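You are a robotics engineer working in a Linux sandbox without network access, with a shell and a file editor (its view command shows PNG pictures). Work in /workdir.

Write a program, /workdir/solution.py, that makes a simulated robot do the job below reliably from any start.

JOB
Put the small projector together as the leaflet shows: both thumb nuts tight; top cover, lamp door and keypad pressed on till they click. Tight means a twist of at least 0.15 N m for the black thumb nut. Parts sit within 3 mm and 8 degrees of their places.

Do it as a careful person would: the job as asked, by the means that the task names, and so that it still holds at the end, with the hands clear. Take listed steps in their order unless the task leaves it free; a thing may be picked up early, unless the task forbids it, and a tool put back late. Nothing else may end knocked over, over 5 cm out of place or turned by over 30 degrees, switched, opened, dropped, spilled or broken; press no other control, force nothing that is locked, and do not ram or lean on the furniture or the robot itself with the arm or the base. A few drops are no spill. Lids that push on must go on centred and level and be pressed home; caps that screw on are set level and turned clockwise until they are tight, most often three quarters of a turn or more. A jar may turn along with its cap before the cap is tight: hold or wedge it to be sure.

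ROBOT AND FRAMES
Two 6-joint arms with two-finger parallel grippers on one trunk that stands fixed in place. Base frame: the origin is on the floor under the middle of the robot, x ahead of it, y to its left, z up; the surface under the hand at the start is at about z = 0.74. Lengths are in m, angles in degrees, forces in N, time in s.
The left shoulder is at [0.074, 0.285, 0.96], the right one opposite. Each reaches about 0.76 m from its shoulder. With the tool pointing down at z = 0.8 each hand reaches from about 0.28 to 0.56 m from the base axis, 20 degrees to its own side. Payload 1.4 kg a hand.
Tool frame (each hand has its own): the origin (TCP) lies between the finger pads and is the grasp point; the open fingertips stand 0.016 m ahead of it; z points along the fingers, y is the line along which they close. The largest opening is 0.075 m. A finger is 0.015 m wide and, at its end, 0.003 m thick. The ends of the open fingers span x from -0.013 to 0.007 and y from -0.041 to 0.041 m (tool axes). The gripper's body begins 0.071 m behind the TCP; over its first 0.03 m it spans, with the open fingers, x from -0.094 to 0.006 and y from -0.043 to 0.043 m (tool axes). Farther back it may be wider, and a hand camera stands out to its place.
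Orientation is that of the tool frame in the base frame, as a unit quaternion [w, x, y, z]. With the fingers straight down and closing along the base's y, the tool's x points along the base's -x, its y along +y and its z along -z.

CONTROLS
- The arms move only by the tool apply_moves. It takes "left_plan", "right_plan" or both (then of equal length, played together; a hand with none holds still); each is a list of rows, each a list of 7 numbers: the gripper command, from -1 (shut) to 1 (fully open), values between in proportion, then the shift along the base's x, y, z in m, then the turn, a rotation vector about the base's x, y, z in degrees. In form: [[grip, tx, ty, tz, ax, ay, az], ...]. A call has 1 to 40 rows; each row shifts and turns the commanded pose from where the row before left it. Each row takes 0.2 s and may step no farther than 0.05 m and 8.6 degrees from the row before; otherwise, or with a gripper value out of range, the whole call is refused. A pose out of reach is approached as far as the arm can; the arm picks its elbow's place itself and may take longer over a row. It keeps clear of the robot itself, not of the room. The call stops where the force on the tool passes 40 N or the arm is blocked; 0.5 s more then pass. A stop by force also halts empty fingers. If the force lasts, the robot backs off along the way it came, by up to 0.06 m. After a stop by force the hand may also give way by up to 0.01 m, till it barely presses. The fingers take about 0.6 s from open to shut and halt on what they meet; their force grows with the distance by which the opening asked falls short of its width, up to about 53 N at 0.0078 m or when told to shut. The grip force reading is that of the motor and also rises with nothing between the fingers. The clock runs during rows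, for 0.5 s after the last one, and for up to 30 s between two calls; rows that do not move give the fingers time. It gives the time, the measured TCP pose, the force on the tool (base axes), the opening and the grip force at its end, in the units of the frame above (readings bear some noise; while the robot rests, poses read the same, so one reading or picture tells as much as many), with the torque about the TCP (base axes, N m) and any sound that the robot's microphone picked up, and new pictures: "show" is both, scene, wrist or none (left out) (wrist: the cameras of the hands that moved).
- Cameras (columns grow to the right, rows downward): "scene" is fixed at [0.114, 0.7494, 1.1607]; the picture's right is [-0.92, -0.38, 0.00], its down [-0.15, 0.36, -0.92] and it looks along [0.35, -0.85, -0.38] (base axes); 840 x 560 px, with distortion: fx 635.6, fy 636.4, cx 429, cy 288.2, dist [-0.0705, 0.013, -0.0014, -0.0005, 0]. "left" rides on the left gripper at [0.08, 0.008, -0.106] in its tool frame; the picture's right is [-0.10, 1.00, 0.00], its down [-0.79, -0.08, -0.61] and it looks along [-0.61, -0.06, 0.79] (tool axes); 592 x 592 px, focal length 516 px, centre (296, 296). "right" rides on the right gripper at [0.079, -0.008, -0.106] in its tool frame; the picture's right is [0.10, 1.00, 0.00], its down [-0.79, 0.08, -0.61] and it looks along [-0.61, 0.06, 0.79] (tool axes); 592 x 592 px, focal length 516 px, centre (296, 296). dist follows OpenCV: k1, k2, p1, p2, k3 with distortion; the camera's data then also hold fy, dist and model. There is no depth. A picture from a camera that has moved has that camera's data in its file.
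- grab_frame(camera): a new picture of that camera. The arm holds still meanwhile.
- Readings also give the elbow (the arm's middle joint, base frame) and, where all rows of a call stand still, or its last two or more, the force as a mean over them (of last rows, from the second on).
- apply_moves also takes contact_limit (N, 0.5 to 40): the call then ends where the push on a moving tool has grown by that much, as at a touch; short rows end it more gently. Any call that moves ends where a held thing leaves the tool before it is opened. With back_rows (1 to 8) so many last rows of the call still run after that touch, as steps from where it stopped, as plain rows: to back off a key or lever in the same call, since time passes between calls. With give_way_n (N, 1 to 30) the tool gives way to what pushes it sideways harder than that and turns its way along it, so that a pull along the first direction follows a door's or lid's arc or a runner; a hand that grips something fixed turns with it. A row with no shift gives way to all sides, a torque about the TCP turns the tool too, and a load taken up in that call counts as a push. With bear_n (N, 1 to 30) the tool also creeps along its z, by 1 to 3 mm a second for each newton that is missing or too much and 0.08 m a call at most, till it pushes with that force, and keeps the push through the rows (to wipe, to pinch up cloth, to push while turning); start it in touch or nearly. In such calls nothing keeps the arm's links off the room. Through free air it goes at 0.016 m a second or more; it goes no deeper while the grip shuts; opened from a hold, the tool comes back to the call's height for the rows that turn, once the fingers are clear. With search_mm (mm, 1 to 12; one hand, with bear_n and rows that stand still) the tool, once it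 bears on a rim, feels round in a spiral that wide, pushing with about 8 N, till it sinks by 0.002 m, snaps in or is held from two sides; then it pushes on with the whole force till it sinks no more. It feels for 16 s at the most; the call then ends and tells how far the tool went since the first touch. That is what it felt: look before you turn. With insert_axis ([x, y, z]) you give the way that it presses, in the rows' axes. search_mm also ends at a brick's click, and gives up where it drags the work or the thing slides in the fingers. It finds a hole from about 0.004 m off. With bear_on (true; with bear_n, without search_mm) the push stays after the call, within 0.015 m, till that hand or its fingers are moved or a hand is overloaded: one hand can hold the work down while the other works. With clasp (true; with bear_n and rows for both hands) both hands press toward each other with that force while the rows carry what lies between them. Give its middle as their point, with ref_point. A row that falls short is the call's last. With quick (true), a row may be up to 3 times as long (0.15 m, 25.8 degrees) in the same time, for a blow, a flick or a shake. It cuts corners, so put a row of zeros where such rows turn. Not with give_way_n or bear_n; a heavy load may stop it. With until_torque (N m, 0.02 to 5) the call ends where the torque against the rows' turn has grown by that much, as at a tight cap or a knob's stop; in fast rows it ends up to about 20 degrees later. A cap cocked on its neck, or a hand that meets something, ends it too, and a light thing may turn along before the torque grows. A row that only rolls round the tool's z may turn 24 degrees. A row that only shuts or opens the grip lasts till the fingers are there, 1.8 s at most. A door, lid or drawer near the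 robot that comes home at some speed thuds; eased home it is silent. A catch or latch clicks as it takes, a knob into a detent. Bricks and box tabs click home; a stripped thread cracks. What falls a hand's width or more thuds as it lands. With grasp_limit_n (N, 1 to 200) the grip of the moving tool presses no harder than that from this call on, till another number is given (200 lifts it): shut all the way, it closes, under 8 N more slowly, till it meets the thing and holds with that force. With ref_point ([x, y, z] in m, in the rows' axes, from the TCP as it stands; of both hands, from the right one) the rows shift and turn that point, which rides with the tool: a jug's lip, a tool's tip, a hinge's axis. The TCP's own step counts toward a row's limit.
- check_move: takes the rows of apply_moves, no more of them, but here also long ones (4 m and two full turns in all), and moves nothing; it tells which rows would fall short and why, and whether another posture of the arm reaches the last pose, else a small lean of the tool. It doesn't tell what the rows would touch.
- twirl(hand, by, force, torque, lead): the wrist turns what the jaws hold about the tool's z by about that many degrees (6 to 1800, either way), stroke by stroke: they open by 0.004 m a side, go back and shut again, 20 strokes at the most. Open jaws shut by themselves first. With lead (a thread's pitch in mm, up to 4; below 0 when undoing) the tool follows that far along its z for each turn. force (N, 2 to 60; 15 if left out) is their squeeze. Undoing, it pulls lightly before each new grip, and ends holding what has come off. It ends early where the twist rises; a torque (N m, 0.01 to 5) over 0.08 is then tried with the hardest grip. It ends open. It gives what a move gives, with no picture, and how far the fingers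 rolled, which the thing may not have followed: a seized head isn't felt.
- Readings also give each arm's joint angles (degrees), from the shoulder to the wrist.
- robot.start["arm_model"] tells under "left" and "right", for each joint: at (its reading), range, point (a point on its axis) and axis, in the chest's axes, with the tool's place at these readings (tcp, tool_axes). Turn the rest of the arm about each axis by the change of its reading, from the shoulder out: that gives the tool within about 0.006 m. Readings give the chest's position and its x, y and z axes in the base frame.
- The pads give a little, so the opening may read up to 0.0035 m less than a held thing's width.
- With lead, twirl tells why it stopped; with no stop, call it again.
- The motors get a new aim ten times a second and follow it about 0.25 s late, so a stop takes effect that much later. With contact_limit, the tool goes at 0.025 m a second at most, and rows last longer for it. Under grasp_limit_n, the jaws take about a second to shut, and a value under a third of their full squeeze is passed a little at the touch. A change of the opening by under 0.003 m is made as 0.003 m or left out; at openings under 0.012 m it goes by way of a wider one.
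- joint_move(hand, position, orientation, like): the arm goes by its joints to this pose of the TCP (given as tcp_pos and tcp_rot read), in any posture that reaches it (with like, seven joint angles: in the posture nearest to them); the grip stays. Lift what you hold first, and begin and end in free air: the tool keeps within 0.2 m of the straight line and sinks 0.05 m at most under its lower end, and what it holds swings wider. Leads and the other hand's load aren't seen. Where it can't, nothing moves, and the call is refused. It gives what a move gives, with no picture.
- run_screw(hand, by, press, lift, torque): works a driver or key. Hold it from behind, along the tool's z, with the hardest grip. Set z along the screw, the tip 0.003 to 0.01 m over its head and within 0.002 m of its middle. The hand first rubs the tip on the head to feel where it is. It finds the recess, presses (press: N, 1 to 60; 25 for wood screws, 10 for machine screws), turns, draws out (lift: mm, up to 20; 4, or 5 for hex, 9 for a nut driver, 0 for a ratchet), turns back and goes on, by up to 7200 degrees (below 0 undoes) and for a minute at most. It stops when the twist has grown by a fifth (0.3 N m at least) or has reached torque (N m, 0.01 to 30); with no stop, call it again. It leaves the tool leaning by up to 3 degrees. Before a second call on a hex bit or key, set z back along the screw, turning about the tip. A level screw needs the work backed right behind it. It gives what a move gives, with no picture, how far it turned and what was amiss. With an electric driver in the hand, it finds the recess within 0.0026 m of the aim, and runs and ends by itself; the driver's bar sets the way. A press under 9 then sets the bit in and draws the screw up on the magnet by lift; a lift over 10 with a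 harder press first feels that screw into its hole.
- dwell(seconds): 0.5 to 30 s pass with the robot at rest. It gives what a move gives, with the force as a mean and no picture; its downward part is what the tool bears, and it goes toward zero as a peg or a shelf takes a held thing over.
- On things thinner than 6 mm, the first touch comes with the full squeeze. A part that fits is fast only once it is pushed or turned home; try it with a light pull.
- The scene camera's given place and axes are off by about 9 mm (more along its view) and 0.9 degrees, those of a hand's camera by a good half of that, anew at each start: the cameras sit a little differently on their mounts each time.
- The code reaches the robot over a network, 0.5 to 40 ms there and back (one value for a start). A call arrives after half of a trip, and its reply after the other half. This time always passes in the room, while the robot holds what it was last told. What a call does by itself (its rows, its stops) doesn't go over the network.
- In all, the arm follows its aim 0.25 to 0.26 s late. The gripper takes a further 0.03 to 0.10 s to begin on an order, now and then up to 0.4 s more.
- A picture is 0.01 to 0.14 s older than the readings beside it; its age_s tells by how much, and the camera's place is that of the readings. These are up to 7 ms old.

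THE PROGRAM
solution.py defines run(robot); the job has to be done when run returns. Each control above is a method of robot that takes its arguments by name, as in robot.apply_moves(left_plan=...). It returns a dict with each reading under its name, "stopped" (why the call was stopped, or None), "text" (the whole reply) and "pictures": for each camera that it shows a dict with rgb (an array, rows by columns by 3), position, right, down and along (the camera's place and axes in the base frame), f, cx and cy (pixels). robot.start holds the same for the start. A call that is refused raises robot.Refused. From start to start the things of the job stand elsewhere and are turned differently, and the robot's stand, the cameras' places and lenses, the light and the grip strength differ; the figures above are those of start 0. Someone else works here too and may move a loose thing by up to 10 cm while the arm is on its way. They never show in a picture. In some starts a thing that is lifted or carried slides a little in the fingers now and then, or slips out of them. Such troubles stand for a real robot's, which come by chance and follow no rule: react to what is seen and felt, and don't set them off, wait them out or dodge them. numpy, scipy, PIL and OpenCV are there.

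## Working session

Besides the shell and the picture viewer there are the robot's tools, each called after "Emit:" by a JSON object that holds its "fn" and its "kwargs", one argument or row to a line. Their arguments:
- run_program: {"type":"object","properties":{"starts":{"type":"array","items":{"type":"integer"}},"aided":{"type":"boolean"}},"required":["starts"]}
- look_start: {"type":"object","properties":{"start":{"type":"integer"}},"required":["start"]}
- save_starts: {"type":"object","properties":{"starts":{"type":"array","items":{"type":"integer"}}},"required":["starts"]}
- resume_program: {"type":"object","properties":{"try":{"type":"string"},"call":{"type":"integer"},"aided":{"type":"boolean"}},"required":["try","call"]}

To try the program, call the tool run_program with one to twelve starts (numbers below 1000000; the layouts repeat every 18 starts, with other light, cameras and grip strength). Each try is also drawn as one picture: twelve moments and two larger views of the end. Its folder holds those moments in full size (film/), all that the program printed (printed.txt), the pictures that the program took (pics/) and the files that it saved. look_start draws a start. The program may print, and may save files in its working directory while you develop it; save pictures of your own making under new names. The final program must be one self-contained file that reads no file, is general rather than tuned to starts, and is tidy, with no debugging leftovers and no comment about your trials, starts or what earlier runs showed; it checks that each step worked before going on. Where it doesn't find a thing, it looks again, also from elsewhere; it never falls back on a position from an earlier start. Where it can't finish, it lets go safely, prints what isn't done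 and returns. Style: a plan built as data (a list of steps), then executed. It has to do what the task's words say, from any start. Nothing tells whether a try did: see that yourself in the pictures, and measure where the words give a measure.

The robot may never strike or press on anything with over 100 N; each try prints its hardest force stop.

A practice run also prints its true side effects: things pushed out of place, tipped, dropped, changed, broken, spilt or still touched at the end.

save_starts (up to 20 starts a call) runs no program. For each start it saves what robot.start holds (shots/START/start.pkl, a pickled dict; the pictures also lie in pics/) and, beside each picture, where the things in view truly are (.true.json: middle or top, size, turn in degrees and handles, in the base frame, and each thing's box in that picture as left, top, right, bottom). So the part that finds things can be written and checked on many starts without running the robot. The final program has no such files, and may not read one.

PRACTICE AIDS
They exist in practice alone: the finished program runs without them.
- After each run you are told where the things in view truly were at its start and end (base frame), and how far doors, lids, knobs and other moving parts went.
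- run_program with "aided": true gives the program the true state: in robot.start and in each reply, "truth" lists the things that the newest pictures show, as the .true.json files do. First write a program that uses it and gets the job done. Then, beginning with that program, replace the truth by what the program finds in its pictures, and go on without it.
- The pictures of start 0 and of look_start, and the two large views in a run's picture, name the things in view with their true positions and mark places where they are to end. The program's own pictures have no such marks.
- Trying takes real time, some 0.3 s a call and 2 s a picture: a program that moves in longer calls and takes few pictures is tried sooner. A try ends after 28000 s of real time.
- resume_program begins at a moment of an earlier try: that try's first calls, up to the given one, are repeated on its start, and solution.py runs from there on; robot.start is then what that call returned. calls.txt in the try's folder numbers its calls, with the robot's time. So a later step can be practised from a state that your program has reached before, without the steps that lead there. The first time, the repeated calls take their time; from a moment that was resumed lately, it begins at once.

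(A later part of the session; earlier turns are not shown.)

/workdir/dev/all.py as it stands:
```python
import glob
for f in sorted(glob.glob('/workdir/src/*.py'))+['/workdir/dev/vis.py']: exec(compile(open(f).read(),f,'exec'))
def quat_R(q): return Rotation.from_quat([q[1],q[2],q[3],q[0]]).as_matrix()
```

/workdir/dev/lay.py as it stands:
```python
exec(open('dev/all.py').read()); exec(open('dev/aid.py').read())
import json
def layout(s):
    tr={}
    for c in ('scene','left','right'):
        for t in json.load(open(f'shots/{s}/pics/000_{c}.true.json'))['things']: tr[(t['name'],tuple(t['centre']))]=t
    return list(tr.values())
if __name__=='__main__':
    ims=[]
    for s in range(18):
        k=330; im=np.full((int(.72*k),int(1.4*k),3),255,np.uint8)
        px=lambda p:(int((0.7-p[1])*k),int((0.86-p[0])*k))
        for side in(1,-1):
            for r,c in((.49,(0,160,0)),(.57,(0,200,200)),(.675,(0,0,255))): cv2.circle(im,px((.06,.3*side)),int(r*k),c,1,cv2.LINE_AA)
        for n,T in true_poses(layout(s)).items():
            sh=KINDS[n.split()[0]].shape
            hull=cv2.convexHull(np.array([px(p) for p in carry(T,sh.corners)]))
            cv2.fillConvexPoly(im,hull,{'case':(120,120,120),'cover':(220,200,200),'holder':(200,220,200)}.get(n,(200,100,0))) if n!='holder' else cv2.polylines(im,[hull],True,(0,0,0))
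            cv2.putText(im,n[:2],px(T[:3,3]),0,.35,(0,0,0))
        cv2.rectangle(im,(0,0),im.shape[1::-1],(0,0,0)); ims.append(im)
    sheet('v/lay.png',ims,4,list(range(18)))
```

```bash
cd /workdir && cat dev/show.py; cat dev/drop.py; cat dev/dry.py; python dev/drops.py 38 2>&1 | tail -60
```

```text
# show.py run i j k ... : overlays of the believed poses on logged pictures
exec(open('/workdir/dev/all.py').read())
import glob
def load(run):
    r,_,st=str(run).partition('.'); return pickle.load(open(glob.glob(f'/workdir/runs/{int(r):03d}_start{st or "*"}/log.pkl')[0],'rb'))
def view_of(l):
    v=View(dict(rgb=cv2.imdecode(l['jpg'],1),f=l['f'],cx=l['centre'][0]+.5,cy=l['centre'][1]+.5),l['cam'],[(gripper_shape(l['opening'],.8),l['tool'])])
    v.raw=cv2.imdecode(l['jpg'],1).astype(np.float32); v.rgb=(v.raw*v.gain).astype(np.float32); v.opponent=(v.rgb@TO_OPPONENT).astype(np.float32); return v
def items_of(l): return {n:(Shape(case_solids(min(12,l['parts']))) if n=='case' and l.get('parts') else KINDS[n.split()[0]].shape,T) for n,T in l['things'].items() if n!='leaflet'}
if __name__=='__main__':
    a=[x for x in sys.argv[2:] if x[0]!='-']; o=dict(x[1:].split('=') for x in sys.argv[2:] if x[0]=='-')
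    L=load(sys.argv[1]); ims=[]; box_=eval(o.get('box','(0,0,592,440)'))
    for i in a:
        if ':' in i: L=load(i.split(':')[0]); i=i.split(':')[1]
        l=L[int(i.rstrip('r'))]; ims.append(overlay(view_of(l),[] if i[-1]=='r' else list(items_of(l).values()),box_=box_,zoom=float(o.get('z',1.3))))
    sheet('/workdir/v/s.jpg',ims,int(o.get('c',2)),a)

# ======== practice only: lets parts go in mid-carry to exercise the recovery
import random
RNG=random.Random()
DROP=dict(due=None,count=collections.Counter(),p=0.45)
def before_travel(arm,T,*a):
    if arm.held is not None and arm.held.sort not in LARGE and DROP['count'][arm.held.name]<1 and gap_between(arm.T,T)[0]>0.05 and RNG.random()<DROP['p']:
        DROP['due']=(arm,RNG.uniform(0.15,1.0))
wrap_(Arm,'travel',before=before_travel)
_ga=Proxy.__getattr__
def ga_(s,n):
    f=_ga(s,n)
    if n!='apply_moves' or DROP['due'] is None: return f
    def call(**k):
        arm,share=DROP['due']; DROP['due']=None; key=arm.hand+'_plan'; rows=[list(r) for r in k[key]]; i=max(1,int(share*len(rows))-3)
        rows=rows[:i+3]
        for r in rows[i:]: r[0]=min(1.0,2*(arm.opening+0.005)/FULL_OPENING-1)
        f(**{key:rows}); f(**{key:[[rows[-1][0],0,0,0,0,0,0]]*2}); o=dict(f(**{key:[[-1,0,0,0,0,0,0]]})); o['stopped']='the held thing left the tool'
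        DROP['count'][arm.held.name]+=1; say('  DROPPED',arm.held.name,'%.2f'%share,tool_pose(o,arm.hand)[:3,3]*1000); note('D')
        return o
    return call
Proxy.__getattr__=ga_
_carry2=carry_out
def carry_out(job,step):
    if step in PLAN and PLAN.index(step)==0: RNG.seed(int(job.robot.start['left_tcp_pos'][0]*1e4+job.robot.start['right_tcp_pos'][1]*1e7))
    if step in PLAN and (step.action is Job.tighten or PLAN.index(step)>16): return None
    why=_carry2(job,step)
    if why and step in PLAN:
        print('FAILED',step.words,why); say('FAILED',step.words,why); DROP['fails']=DROP.get('fails',0)+1
        if DROP['fails']<2:
            try: job.recover(); job.stand_clear()
            except Exception as e: say('cleanup',e)
            for t in job.missing(): t.searches=9
            return None
    return why
ATTEMPTS=12
# planner only: all layouts, perfect execution
exec(open('dev/lay.py').read().split("if __name__")[0])
import pickle,time,sys
class FA:
    def __init__(s,h,w): s.hand=h; s.side=SIDES[h]; s.eye=w.eyes[h]
class FJ: pass
def make(s):
    j=FJ(); m=pose([.08,0,-.106],np.array([[0,1,0],[-.79,0,-.61],[-.61,0,.79]]).T); m=pose(m[:3,3],turn(turn_of(m)))
    j.world=w=Map({h:m for h in SIDES}); j.arms={h:FA(h,w) for h in SIDES}; j.bench=Bench(scene_view(pickle.load(open(f'shots/{s}/start.pkl','rb'))['pictures']['scene']))
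    tr=layout(s); P=true_poses(tr)
    for t in tr:
        if t['name']=='exhaust fan' and t['tilt']>45: P['fan']=flat(*t['centre'],t['yaw'])@pose((0,0,0),rx(90))@flat(0,0,-.025)
    for n,T in P.items(): w.put(w[n],T,np.ones(6))
    near=min(P['holder'][0,3]-.075,min(carry(T,w[n].shape.corners)[:,0].min() for n,T in P.items())-.01); g=j.bench.points
    j.bench.votes[0]=1; j.bench.votes[1][(g[...,0]>near)&(g[...,0]<near+.42)&(np.abs(g[...,1])<.7)]=1
    for n,y in(('keypad',0.1),('door',0.35)):
        room=j.bench.room([(t.shape,t.T) for t in w.known()]); d=np.hypot(g[...,0]-near-.05,g[...,1]-y)+9*(room<.05); p=g[np.unravel_index(d.argmin(),d.shape)]
        w.put(w[n],flat(*p,BENCH,37*s),np.ones(6))
    return j
def move(j,t,goals,final,reserved=()):
    out=''
    for hop in range(5):
        r=Route(j,t,goals,final,reserved); arm,g,start,c=r.first_grip()
        if arm is None: return out+' FAIL'
        T,isgoal,c2=r.destination(arm,g); out+=f' {arm.hand[0]}{tilt_of(start@g.approach.G):.0f}'+'k'*(g.approach is not g)+'L'*int(lean_of(T)>45) + (f'({c:.1f})' if hop==0 else '')
        j.world.put(t,T,np.ones(6))
        t.hops+=1
        if isgoal or reserved: return out
    return out+' LOOP'
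for s in map(int,sys.argv[1:]):
    t0=time.time(); j=make(s); w=j.world; case=w['case']; T=best_case_place(j)
    print('==',s,'case',case.T[:2,3],round(yaw_of(case.T)),'->',T[:2,3],round(yaw_of(T)),'%.1fs'%(time.time()-t0)); out=[]
    moves=gap_between(T,case.T)[0]>1e-6; t1=time.time()
    for rep in range(2):
        for t in w.known(case):
            if t.name in SEATS and t.sort!='cover':
                a=moves and in_the_way(t,T,.015); b=not a and hemmed_in(j,t,T)
                if a or b: out.append(('*' if a else '#')+t.name+move(j,t,copies(t.sort,T@SEATS[t.name].in_case),lambda a,P:seat_cost(a,t.sort,P),seated_scene(T,t.name)))
    print('   clearing %.1fs'%(time.time()-t1),[o for o in out])
    if moves: out.append('case'+move(j,case,T[None],bench_cost))
    for n,seat in SEATS.items():
        t=w[n]; out.append(n+move(j,t,copies(t.sort,case.T@seat.in_case),lambda a,P:seat_cost(a,t.sort,P))); w.put(t,case.T@seat.in_case,np.ones(6),case); t.fitted=True
    print('  ',' | '.join(o for o in out if 'FAIL' in o or len(o.split())>2+(o[:3] in('nut','spa')) or float(o.split('(')[1].split(')')[0])>5),'%.1fs'%(time.time()-t0),flush=True)
10 150.2    blower 0.60 [510.4 274.1 830.5] ('#17', [511, 180, 791], 'tilt', 0)
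10 393.1    wheel 0.48 [ 331.8 -227.   859.1] ('#57', [331, -253, 771], 'tilt', 0)
10 771.4    spacer 1 0.36 [352.7 144.4 838. ] ('#106', [361, 157, 752], 'tilt', 0)
10 899.1    video 0.57 [ 493.6 -130.8  841.8] ('#123', [513, -161, 748], 'tilt', 0)
11 117.7    keypad 1.00 [ 398.4 -598.7  800.6] None
11 277.5    optics 0.40 [ 648.6 -515.8  840.9] ('#36', [662, -582, 761], 'tilt', 0)
11 492.2    blower 0.64 [ 481.5 -330.1  843.4] ('#66', [532, -388, 748], 'tilt', 180)
       991.7 FAILED fit the blower stopped in row 3 (right hand): the force on the tool passed i
11 1018.3    ballast 0.85 [ 434.2 -238.5  847.5] ('#154', [-41, -422, 6], 'tilt', 90)
      1480.1 FAILED fit the ballast card the ballast card is nowhere to be seen
12 244.3    wheel 0.27 [425.2 -29.8 930.1] ('#31', [412, -70, 760], 'tilt', 68)
12 834.5    blower 0.75 [ 471.6 -174.4  841. ] ('#128', [482, -206, 748], 'tilt', 0)
12 963.4    mains 0.19 [ 486.8 -258.   844.5] ('#145', [499, -289, 752], 'tilt', 0)
12 1202.7    video 0.27 [455.9 387.9 848.3] ('#175', [437, 432, 748], 'tilt', 0)
12 1313.7    nut 2 0.61 [401.2 126.4 846.7] ('#189', [411, 165, 749], 'tilt', 0)
2 105.9    video 0.18 [500.9 147.2 802.1] ('#14', [501, 119, 748], 'tilt', 0)
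2 318.8    optics 0.96 [454.2 -50.7 869.6] ('#40', [545, -121, 773], 'tilt', 25)
2 608.2    fan 0.38 [ 409.1 -216.1  841.6] ('#85', [401, -233, 765], 'tilt', 0)
2 868.0    mains 0.89 [417.7 -81.8 841.3] ('#117', [472, -127, 808], 'tilt', 3)
2 1132.2    speaker 0.39 [ 484.4 -133.4  857.4] ('#162', [612, -85, 758], 'tilt', 90)
      1348.3 FAILED fit the loudspeaker the loudspeaker is not where it was
2 1379.2    spacer 1 0.68 [ 431.3 -192.9  848. ] ('#189', [441, -209, 752], 'tilt', 0)
3 339.5    fan 0.23 [ 530.7 -344.3  865. ] ('#45', [558, -347, 747], 'tilt', 90)
3 464.4    lamp 0.53 [ 511.6 -232.   859. ] ('#61', [529, -258, 764], 'tilt', 0)
3 594.0    ballast 0.26 [ 409.  -480.9  848.7] ('#78', [376, -519, 758], 'tilt', 0)
3 680.8    mains 0.24 [ 433.7 -556.8  835.5] ('#90', [409, -600, 752], 'tilt', 0)
3 747.1    filter 0.46 [ 397.8 -188.3  853.6] ('#98', [413, -223, 765], 'tilt', 90)
      1352.3 FAILED fit the filter the filter is not where it was
3 1499.7    video 0.51 [497.5  22.  854.8] ('#203', [532, 110, 748], 'tilt', 180)
      2013.4 FAILED put on the video board the video board is nowhere to be seen
4 127.7    optics 0.23 [ 453.6 -175.4  859.7] ('#17', [419, -132, 761], 'tilt', 0)
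4 385.4    lamp 0.62 [ 505.9 -233.6  865.8] ('#49', [510, -241, 764], 'tilt', 0)
4 524.8    ballast 0.26 [ 481.2 -455.9  846.4] ('#66', [447, -479, 748], 'tilt', 79)
4 699.1    mains 0.45 [ 509.3 -389.7  847. ] ('#88', [487, -476, 752], 'tilt', 0)
4 796.3    speaker 0.58 [ 420.4 -190.5  843.7] ('#101', [410, -182, 755], 'tilt', 180)
4 861.3    spacer 1 0.21 [ 524.  -375.9  851.4] ('#109', [521, -389, 752], 'tilt', 0)
4 1016.9    video 0.85 [457.  -58.7 839.5] ('#127', [462, 45, 773], 'tilt', 25)
4 1311.5    nut 1 0.20 [514.7 194.2 798.5] ('#180', [491, 228, 749], 'tilt', 180)
      1484.5 FAILED put on the first thumb nut the thumb nut is not where it was
5 115.9    mains 0.80 [ 507.6 -525.6  844.9] None
5 572.5    lamp 0.57 [ 570.4 -423.1  808. ] None
5 638.8    blower 0.29 [ 485.5 -217.2  847.4] None
      1427.3 FAILED fit the mains board the mains board is nowhere to be seen
5 1498.3    speaker 0.78 [448.9 110.4 856. ] None
5 1624.4    spacer 1 0.36 [498.9 254.6 852.7] None
5 1756.3    spacer 2 0.79 [472.9 125.  841.5] None
5 1981.8    video 0.27 [448.6 172.3 838.5] None
5 2057.2    nut 1 0.86 [ 442.5 -105.4  846.6] None
      2219.0 FAILED put on the first thumb nut the thumb nut is not where it was
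8 125.1    mains 0.21 [ 468.5 -453.8  797.3] ('#17', [484, -473, 752], 'tilt', 0)
8 216.3    wheel 0.34 [ 452.8 -328.1  862.2] ('#30', [521, -279, 744], 'tilt', 90)
       429.6 FAILED fit the colour wheel no grip reaches the colour wheel
8 463.5    optics 0.95 [ 496.  -471.6  851.8] ('#72', [505, -475, 769], 'tilt', 0)
8 613.0    blower 0.46 [ 569.3 -312.   844.8] ('#91', [585, -230, 748], 'tilt', 0)
8 693.2    ballast 0.19 [ 479.7 -152.3  842.3] ('#103', [472, -127, 758], 'tilt', 0)
8 837.9    speaker 0.54 [ 456.3 -256.5  844.8] ('#121', [404, -296, 761], 'tilt', 90)
8 1207.3    video 0.48 [ 475.  -239.   839.5] ('#171', [465, -153, 753], 'tilt', 13)
8 1324.1    nut 2 0.49 [396.1 157.7 792.1] None
      1803.7 FAILED put on the second thumb nut the thumb nut is nowhere to be seen
```

```bash
cd /workdir && cat src/e_map.py
```

```text
# ------------------------------- where things are, and how the arms are misread

TWO_FACED = ("fan", "cover", "case")
LARGE = ("case", "cover", "holder")
HALF_TURN = flat(0, 0, 0, 180)
NUDGED = np.array([5, 5, 0, 0, 0, 6])
SLID = np.array([5, 0.5, 5, 2, 9, 2])


def lever(T, point):
    """Turns a twist about a pose's origin into the same twist about another point."""
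    x, y, z = np.radians(point - T[:3, 3]) * 1000
    M = np.eye(6)
    M[:3, 3:] = [[0, z, -y], [-z, 0, x], [y, -x, 0]]
    return M


def axes_of(T):
    return np.kron(np.eye(2), T[:3, :3])


def scene_of(things):
    return [(thing.shape, thing.T) for thing in things]


class Thing:
    """One thing of the job. It stands on the bench, or rides with a hand or another thing."""

    def __init__(self, name, kind, slot):
        self.name, self.kind, self.slot, self.shape = name, KINDS[kind], slot, KINDS[kind].shape
        self.sort, self.parent, self.local, self.last, self.fitted = kind, None, None, None, False
        self.merit, self.facing, self.grounded, self.fast, self.fallen = 0.0, 0.0, True, False, False
        self.looks, self.hops, self.searches, self.sightings = self.shape, 0, 0, 0

    @property
    def T(self):
        if self.local is None:
            raise Lost(self)
        return self.local if self.parent is None else self.parent.T @ self.local

    @property
    def known(self):
        return self.local is not None and (not isinstance(self.parent, Thing) or self.parent.known)

    @property
    def certain(self):
        """Whether it is known, and also which way round it stands."""
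        return self.known and (self.sort not in TWO_FACED or self.facing > 0.25)

    @property
    def middle(self):
        return carry(self.T, self.kind.middle)

    def forget(self):
        if self.known:
            self.last, self.searches, self.sightings = self.middle, 0, 0
        self.parent, self.local, self.fitted, self.fast, self.merit, self.facing = None, None, False, False, 0.0, 0.0

    def rides_with(self, other):
        return self.parent is other or isinstance(self.parent, Thing) and self.parent.rides_with(other)

    def slopes(self, size):
        """How the pose follows the map's numbers."""
        H = np.zeros((6, size))
        if self.parent is not None:
            H = lever(self.parent.T, self.T[:3, 3]) @ self.parent.slopes(size)
        H[:, self.slot] = np.eye(6) if self.parent is None else axes_of(self.parent.T)
        return H

    def correct(self, by):
        self.local = twisted(self.local, by)


class Calibration:
    """Takes an arm's readings to the true poses of its camera and its fingers.

    The numbers are: six joint offsets, the wrist's sag, the shoulder's shift and tilt, the twist of
    the camera's mount, and a further twist that holds only near the present pose."""

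    SPREADS = np.r_[2, 2, 2, 3.5, 2, 2, 1.0, 6, 6, 6, 0.4, 0.4, 5, 5, 5, 0.4, 0.4, 0.4, 0.9, 0.9, 0.9, 0.15, 0.15, 0.15]

    def __init__(self, side, mount, slot):
        self.side, self.mount, self.slot = side, mount, slot
        self.numbers = np.zeros(len(self.SPREADS))
        self.fingers = inv(mount)
        self.read = self.viewed = self.cached = None

    def camera(self, read, numbers=None):
        x = self.numbers if numbers is None else numbers
        q = joints_of(self.side, read)
        true = q + x[:6]
        true[3] += x[6] * np.hypot(read[0, 2], read[1, 2])
        root = pose(shoulder(self.side))
        base = twisted(root, np.r_[x[7:12], 0]) @ inv(root)
        mount = self.mount @ twisted(np.eye(4), x[12:18] + x[18:])
        return base @ tool_of(self.side, true) @ inv(tool_of(self.side, q)) @ read @ mount

    def reading_for(self, T):
        """The pose that the arm reads when its fingers truly are at T."""
        read = T
        for _ in range(3):
            read = read @ inv(self.camera(read) @ self.fingers) @ T
            read = pose(read[:3, 3], turn(turn_of(read)))
        return read

    @property
    def overreach(self):
        """How much farther ahead than it reads the arm is taken to stand."""
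        return max(0.0, self.numbers[7] / 1000)

    def set_reading(self, read):
        self.read, self.cached = read, None
        self.T = self.camera(read) @ self.fingers

    def slopes(self, size):
        if self.cached is None:
            steps = np.eye(len(self.numbers)) * 0.01
            moved = [self.camera(self.read, self.numbers + step) @ self.fingers for step in steps]
            self.cached = np.array([twist(T, self.T) for T in moved]).T / 0.01
        H = np.zeros((6, size))
        H[:, self.slot] = self.cached
        return H

    def correct(self, by):
        self.numbers = self.numbers + by
        self.T = self.camera(self.read) @ self.fingers


class Map:
    """A Kalman filter over the poses of all things and the calibrations of both arms."""

    def __init__(self, mounts):
        count = len(Calibration.SPREADS)
        self.eyes = {hand: Calibration(SIDES[hand], mount, slice(k * count, (k + 1) * count))
                     for k, (hand, mount) in enumerate(mounts.items())}
        names = [(name, name) for name in KINDS if name not in ("spacer", "nut")]
        names += [(f"{kind} {k}", kind) for kind in ("spacer", "nut") for k in (1, 2)]
        self.things = {name: Thing(name, kind, slice(2 * count + 6 * k, 2 * count + 6 * k + 6))
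                       for k, (name, kind) in enumerate(names)}
        self.P = np.diag(np.r_[Calibration.SPREADS, Calibration.SPREADS, np.ones(6 * len(names) + 6)] ** 2)

    def __getitem__(self, name):
        return self.things[name]

    def known(self, *without):
        return [t for t in self.things.values() if t.known and t not in without]

    def loose(self):
        """The things that stand on the bench by themselves, or have yet to be found there."""
        return [t for t in self.things.values() if t.parent is None and t.sort != "leaflet"]

    def put(self, thing, T, spreads, parent=None):
        """Sets a thing's pose anew, with spreads along and about its parent's axes."""
        thing.parent, thing.local = parent, T if parent is None else inv(parent.T) @ T
        self.P[thing.slot], self.P[:, thing.slot] = 0, 0
        self.loosen(thing, np.maximum(spreads, 0.1))

    def trial(self, model, T, spreads):
        """A thing that is only supposed, and looks like the model, to be tried against a picture."""
        thing = Thing(model.name, model.sort, slice(len(self.P) - 6, len(self.P)))
        thing.shape = thing.looks = model.looks
        self.put(thing, T, spreads)
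        return thing

    def whole(self, thing):
        """The solids of a thing and of all that rides on it."""
        riders = [t for t in self.things.values() if t.parent is thing]
        return thing.shape.solids + [solid.moved(t.local) for t in riders for solid in self.whole(t)]

    def put_turned(self, thing, T):
        """Gives a thing another of the poses in which it looks the same."""
        thing.local = thing.local @ inv(thing.T) @ T

    def loosen(self, thing, spreads):
        self.P[thing.slot, thing.slot] += np.diag(np.asarray(spreads, float) ** 2)

    def attend(self, view):
        """Makes a view the present one of its camera; what held only near the last one fades."""
        eye = view.eye
        eye.set_reading(view.read)
        if eye.viewed is not None:
            distance, angle = gap_between(eye.viewed, view.read)
            kept = 0.9 * np.exp(-distance / 0.1 - angle / 40)
            part = np.arange(eye.slot.stop - 6, eye.slot.stop)
            self.P[part] *= kept
            self.P[:, part] *= kept
            self.P[part, part] += (1 - kept ** 2) * Calibration.SPREADS[-6:] ** 2
            eye.correct(np.r_[np.zeros(len(eye.numbers) - 6), (kept - 1) * eye.numbers[-6:]])
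        stretch = length(posture_of(eye.side, eye.T)[1:3]) - 0.503
        self.flex(eye, 400 * eye.overreach * np.clip(stretch / 0.015, 0, 1))
        eye.viewed = view.read
        self.aim(view)

    def aim(self, view):
        view.camera = view.eye.T @ inv(view.eye.fingers)
        view.fingers = [(view.mask, view.eye.T)]

    def in_sight(self, view):
        """The things that may show in a view."""
        shown = []
        for thing in self.known():
            x, y, z = carry(inv(view.camera), thing.middle)
            if max(abs(x), abs(y)) < 0.6 * z + 0.6 * length(thing.kind.size):
                shown.append(thing)
        return shown

    def others(self, view, thing):
        return scene_of(other for other in self.in_sight(view) if other is not thing)

    def doubt(self, view, thing):
        """Slopes and covariance of a thing's pose as the view's camera would see it."""
        size = len(self.P)
        H = thing.slopes(size) - lever(view.eye.T, thing.T[:3, 3]) @ view.eye.slopes(size)
        return H, H @ self.P @ H.T + np.eye(6) * 0.03 ** 2

    def reach(self, view, thing, S):
        """How many pixels from where it is expected a thing with this covariance may show."""
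        distance = max(0.1, length(thing.middle - view.camera[:3, 3]))
        spread = np.sqrt(np.diag(S)[:3].max()) / 1000 + np.radians(np.sqrt(np.diag(S)[3:].max())) * length(thing.kind.size) / 3
        return int(np.clip(3 * spread / distance * view.f, 7, 70))

    def is_sharp(self, view, thing):
        """Whether it is known to within a few pixels where a thing shows."""
        return self.reach(view, thing, self.doubt(view, thing)[1]) < 24

    def match(self, view, thing, start=None, slack=None, others=None):
        """Fits a thing to the picture, as far from where it is expected as the doubt allows."""
        H, S = self.doubt(view, thing)
        if slack is not None:
            S = S + (H[:, thing.slot] * np.square(slack)) @ H[:, thing.slot].T
        reach = self.reach(view, thing, S) if start is None else 14
        others = self.others(view, thing) if others is None else others
        fit = fit_pose(view, thing.shape, thing.T if start is None else start, np.linalg.inv(S), others, reach, thing.T)
        if reach > 20:
            fit = fit_pose(view, thing.shape, fit.T, np.linalg.inv(S), others, 10, thing.T)
        change = twist(fit.T, thing.T)
        fit.surprise, fit.doubt = float(change @ np.linalg.solve(S, change)), S
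        return fit

    def learn(self, view, thing, fit):
        """Takes a fit into the map."""
        H, S = self.doubt(view, thing)
        pull = (fit.information + np.linalg.inv(fit.doubt)) @ twist(fit.T, thing.T)
        gain = self.P @ H.T @ np.linalg.inv(np.eye(6) + fit.information @ S)
        change = gain @ pull
        self.P -= gain @ fit.information @ H @ self.P
        self.P = (self.P + self.P.T) / 2
        self.correct(change)
        self.aim(view)
        thing.sightings += 1
        if thing.sort in TWO_FACED and thing.parent is None and thing.facing < 1.5:
            others = scene_of(t for t in self.in_sight(view) if t is not thing and not t.rides_with(thing))
            thing.facing += preference(view, thing.looks, thing.T, thing.T @ HALF_TURN, others)
            if thing.facing < 0:
                self.put_turned(thing, thing.T @ HALF_TURN)
                thing.facing *= -1

    def measure(self, H, off, noise):
        """Learns that what the slopes H tell of, and what now is off by so much, is zero but for some noise."""
        gain = self.P @ H.T @ np.linalg.inv(H @ self.P @ H.T + np.diag(np.square(noise)))
        self.P -= gain @ H @ self.P
        self.correct(-gain @ off)

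    def resting(self, kind, T):
        """The pose near T in which a thing rests flat on the bench, or on the holder."""
        rest, holder = at_rest(kind, T), self["holder"]
        on_holder = holder.known and np.all(np.abs(carry(inv(holder.T), rest[:3, 3]))[:2] < holder.shape.high[:2])
        return raised(rest, FLOOR / 1000 * (on_holder and kind not in LARGE))

    def ground(self, thing):
        """Learns that a thing rests flat on the bench or on the holder, unless it stands across the holder's edge."""
        holder, corners, level = self["holder"], carry(thing.T, thing.shape.corners), BENCH
        if thing is not holder:
            feet = carry(inv(holder.T), corners[corners[:, 2] < corners[:, 2].min() + 0.0085])
            beyond = (np.abs(feet[:, :2]) - holder.shape.high[:2]).max(1)
            if beyond.min() < 0.002 and beyond.max() > -0.002:
                return
            level += FLOOR / 1000 * (beyond.max() < 0)
        axis = thing.T[:3, :3] @ stance_of(thing.sort, thing.T)[2, :3]
        lean = np.degrees(np.cross((0, 0, 1), axis))
        foot = thing.T[2, 3] + ((corners - thing.T[:3, 3]) @ axis).min() * (lean_of(thing.T) > 45)
        self.measure(thing.slopes(len(self.P))[2:5], np.r_[(foot - level) * 1000, lean[:2]], (0.25, 0.2, 0.2))

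    def correct(self, change):
        for item in [*self.eyes.values(), *self.known()]:
            item.correct(change[item.slot])

    def touches(self, thing, host, S, within):
        """Learns that a thing is as high as the pose S on its host, if it was taken to be within so many mm of that."""
        H = thing.slopes(len(self.P)) - lever(host.T, thing.T[:3, 3]) @ host.slopes(len(self.P))
        off = twist(thing.T, host.T @ S)
        if abs(off[2]) < within:
            self.measure(H[2:3], off[2:3], [0.4])

    def flex(self, eye, spread):
        """Allows for the give of an arm that bears on something or is at full stretch."""
        part = np.arange(eye.slot.stop - 6, eye.slot.stop - 3)
        self.P[part, part] += spread ** 2

    def locate(self, view, thing, slack=None, start=None):
        """Fits a thing where it should be, or within some slack of that, and notes whether the fit is good."""
        fit = self.match(view, thing, start, slack)
        due = (0.5 if slack is None else 0.6) - 0.08 * (thing.parent is not None)
        fit.good = fit.count >= 25 and fit.surprise < 35 and fit.share >= due - 0.15 and fit.worst > 0.38 * (thing.sort in LARGE)
        if fit.good and fit.share < due:
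            fit.good = resemblance(view, thing.shape, fit.T, self.others(view, thing))[0] > 0.5
        return fit

    def observe(self, view, thing, wanted):
        """Learns from a thing if it is there, or has only been nudged, or has turned in the fingers; returns the fit."""
        fit, wider = self.locate(view, thing), []
        if thing.parent is view.eye and not (fit.good and fit.worst > 0.45):
            slack, pivot = SLID, view.eye.T @ flat(0, 0, 0.008)
            starts = [None] + [pivot @ pose((0, 0, 0), ry(angle)) @ inv(pivot) @ thing.T for angle in (-12, -8, -4, 4, 8, 12)]
            wider = [self.locate(view, thing, slack, start) for start in starts]
        elif not fit.good and (wanted or self.has_gone(view, thing, fit)):
            slack = NUDGED
            wider = [self.locate(view, thing, slack)]
        best = max(wider, key=lambda other: other.good * other.share, default=fit)
        if best.good and best.share > (fit.share + 0.1) * fit.good:
            self.loosen(thing, slack)
            fit = best
        if fit.good:
            self.learn(view, thing, fit)
        return fit

    def has_gone(self, view, thing, fit):
        """Whether a picture shows bare bench where a loose thing should stand."""
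        ahead = carry(inv(view.camera) @ thing.T, thing.shape.corners)[:, 2].min() > 0
        if thing.parent is not None or thing.sort == "leaflet" or fit.count < 60 or fit.share > 0.45 or not ahead:
            return False
        place = view.cover([(thing.shape, thing.T)]) & ~view.hidden & ~view.cover(self.others(view, thing), 3)
        return np.sum(view.bare[place] > 0.5) > 100 + place.sum() * (0.2 if thing.sort in LARGE else 0.5)
```

```bash
cd /workdir && cat dev/all.py; grep -n "def overlay" -A22 dev/vis.py; python dev/show.py 38.4 180r 181r 38.5:346r 38.5:15r 38.5:16r 38.11:66r 38.3:203r 38.2:162r 38.8:30r -c=3 -z=0.75 "-box=(0,0,592,592)"
```

```text
import glob
for f in sorted(glob.glob('/workdir/src/*.py'))+['/workdir/dev/vis.py']: exec(compile(open(f).read(),f,'exec'))
def quat_R(q): return Rotation.from_quat([q[1],q[2],q[3],q[0]]).as_matrix()
4:def overlay(view,items,others=(),crop=True,zoom=2,pad=25,flip=True,box_=None,size=None,gamma=0.8):
5-    im=(255*np.clip(view.rgb/255,0,1)**gamma).astype(np.uint8)[:,:,::-1]
6-    os_=[Outline(view,s,T,[o for o in list(others)+list(items) if o[1] is not T],most=3000) for s,T in items]
7-    pts=np.vstack([o.spots for o in os_]+[np.zeros((0,2))])
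8-    lo=np.zeros(2,int);hi=np.array(view.size)
9-    if crop and len(pts): lo=np.maximum(pts.min(0)-pad,0).astype(int);hi=np.minimum(pts.max(0)+pad,view.size).astype(int)
10-    if box_ is not None: lo,hi=np.array(box_[:2]),np.array(box_[2:])
11-    if size: zoom=size/max(hi-lo)
12-    im=cv2.resize(im[lo[1]:hi[1],lo[0]:hi[0]],None,fx=zoom,fy=zoom,interpolation=cv2.INTER_CUBIC)
13-    for o in os_:
14-        if not len(o): continue
15-        o.search(4); m=np.abs(o.found)+9*(o.quality<0.15); m=m.min(1)
16-        for p,mm in zip(o.spots,m):
17-            cv2.circle(im,tuple(int(v) for v in ((p-lo+0.5)*zoom-0.5)*16),14,(0,255,0) if mm<0.8 else (0,255,255) if mm<1.8 else (0,0,255),-1,cv2.LINE_AA,4)
18-    return im[::-1,::-1].copy() if flip else im
19-def sheet(path,ims,cols,labels=None):
20-    H=max(i.shape[0] for i in ims);W=max(i.shape[1] for i in ims)
21-    ims=[cv2.copyMakeBorder(i,0,H-i.shape[0],0,W-i.shape[1],0) for i in ims]
22-    for i,l in zip(ims,labels or []): cv2.putText(i,str(l),(4,16),0,0.5,(255,0,255),2)
23-    while len(ims)%cols: ims.append(np.zeros_like(ims[0]))
24-    cv2.imwrite(path,np.vstack([np.hstack(ims[i:i+cols]) for i in range(0,len(ims),cols)]))
25-def refine(build,params,free,obs,rounds=3,reach=6,sd=2.0,others=lambda i:(),each=False):
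26-    """obs: list of [view,T,prior,expected]; fits params (dict) and poses together"""
```

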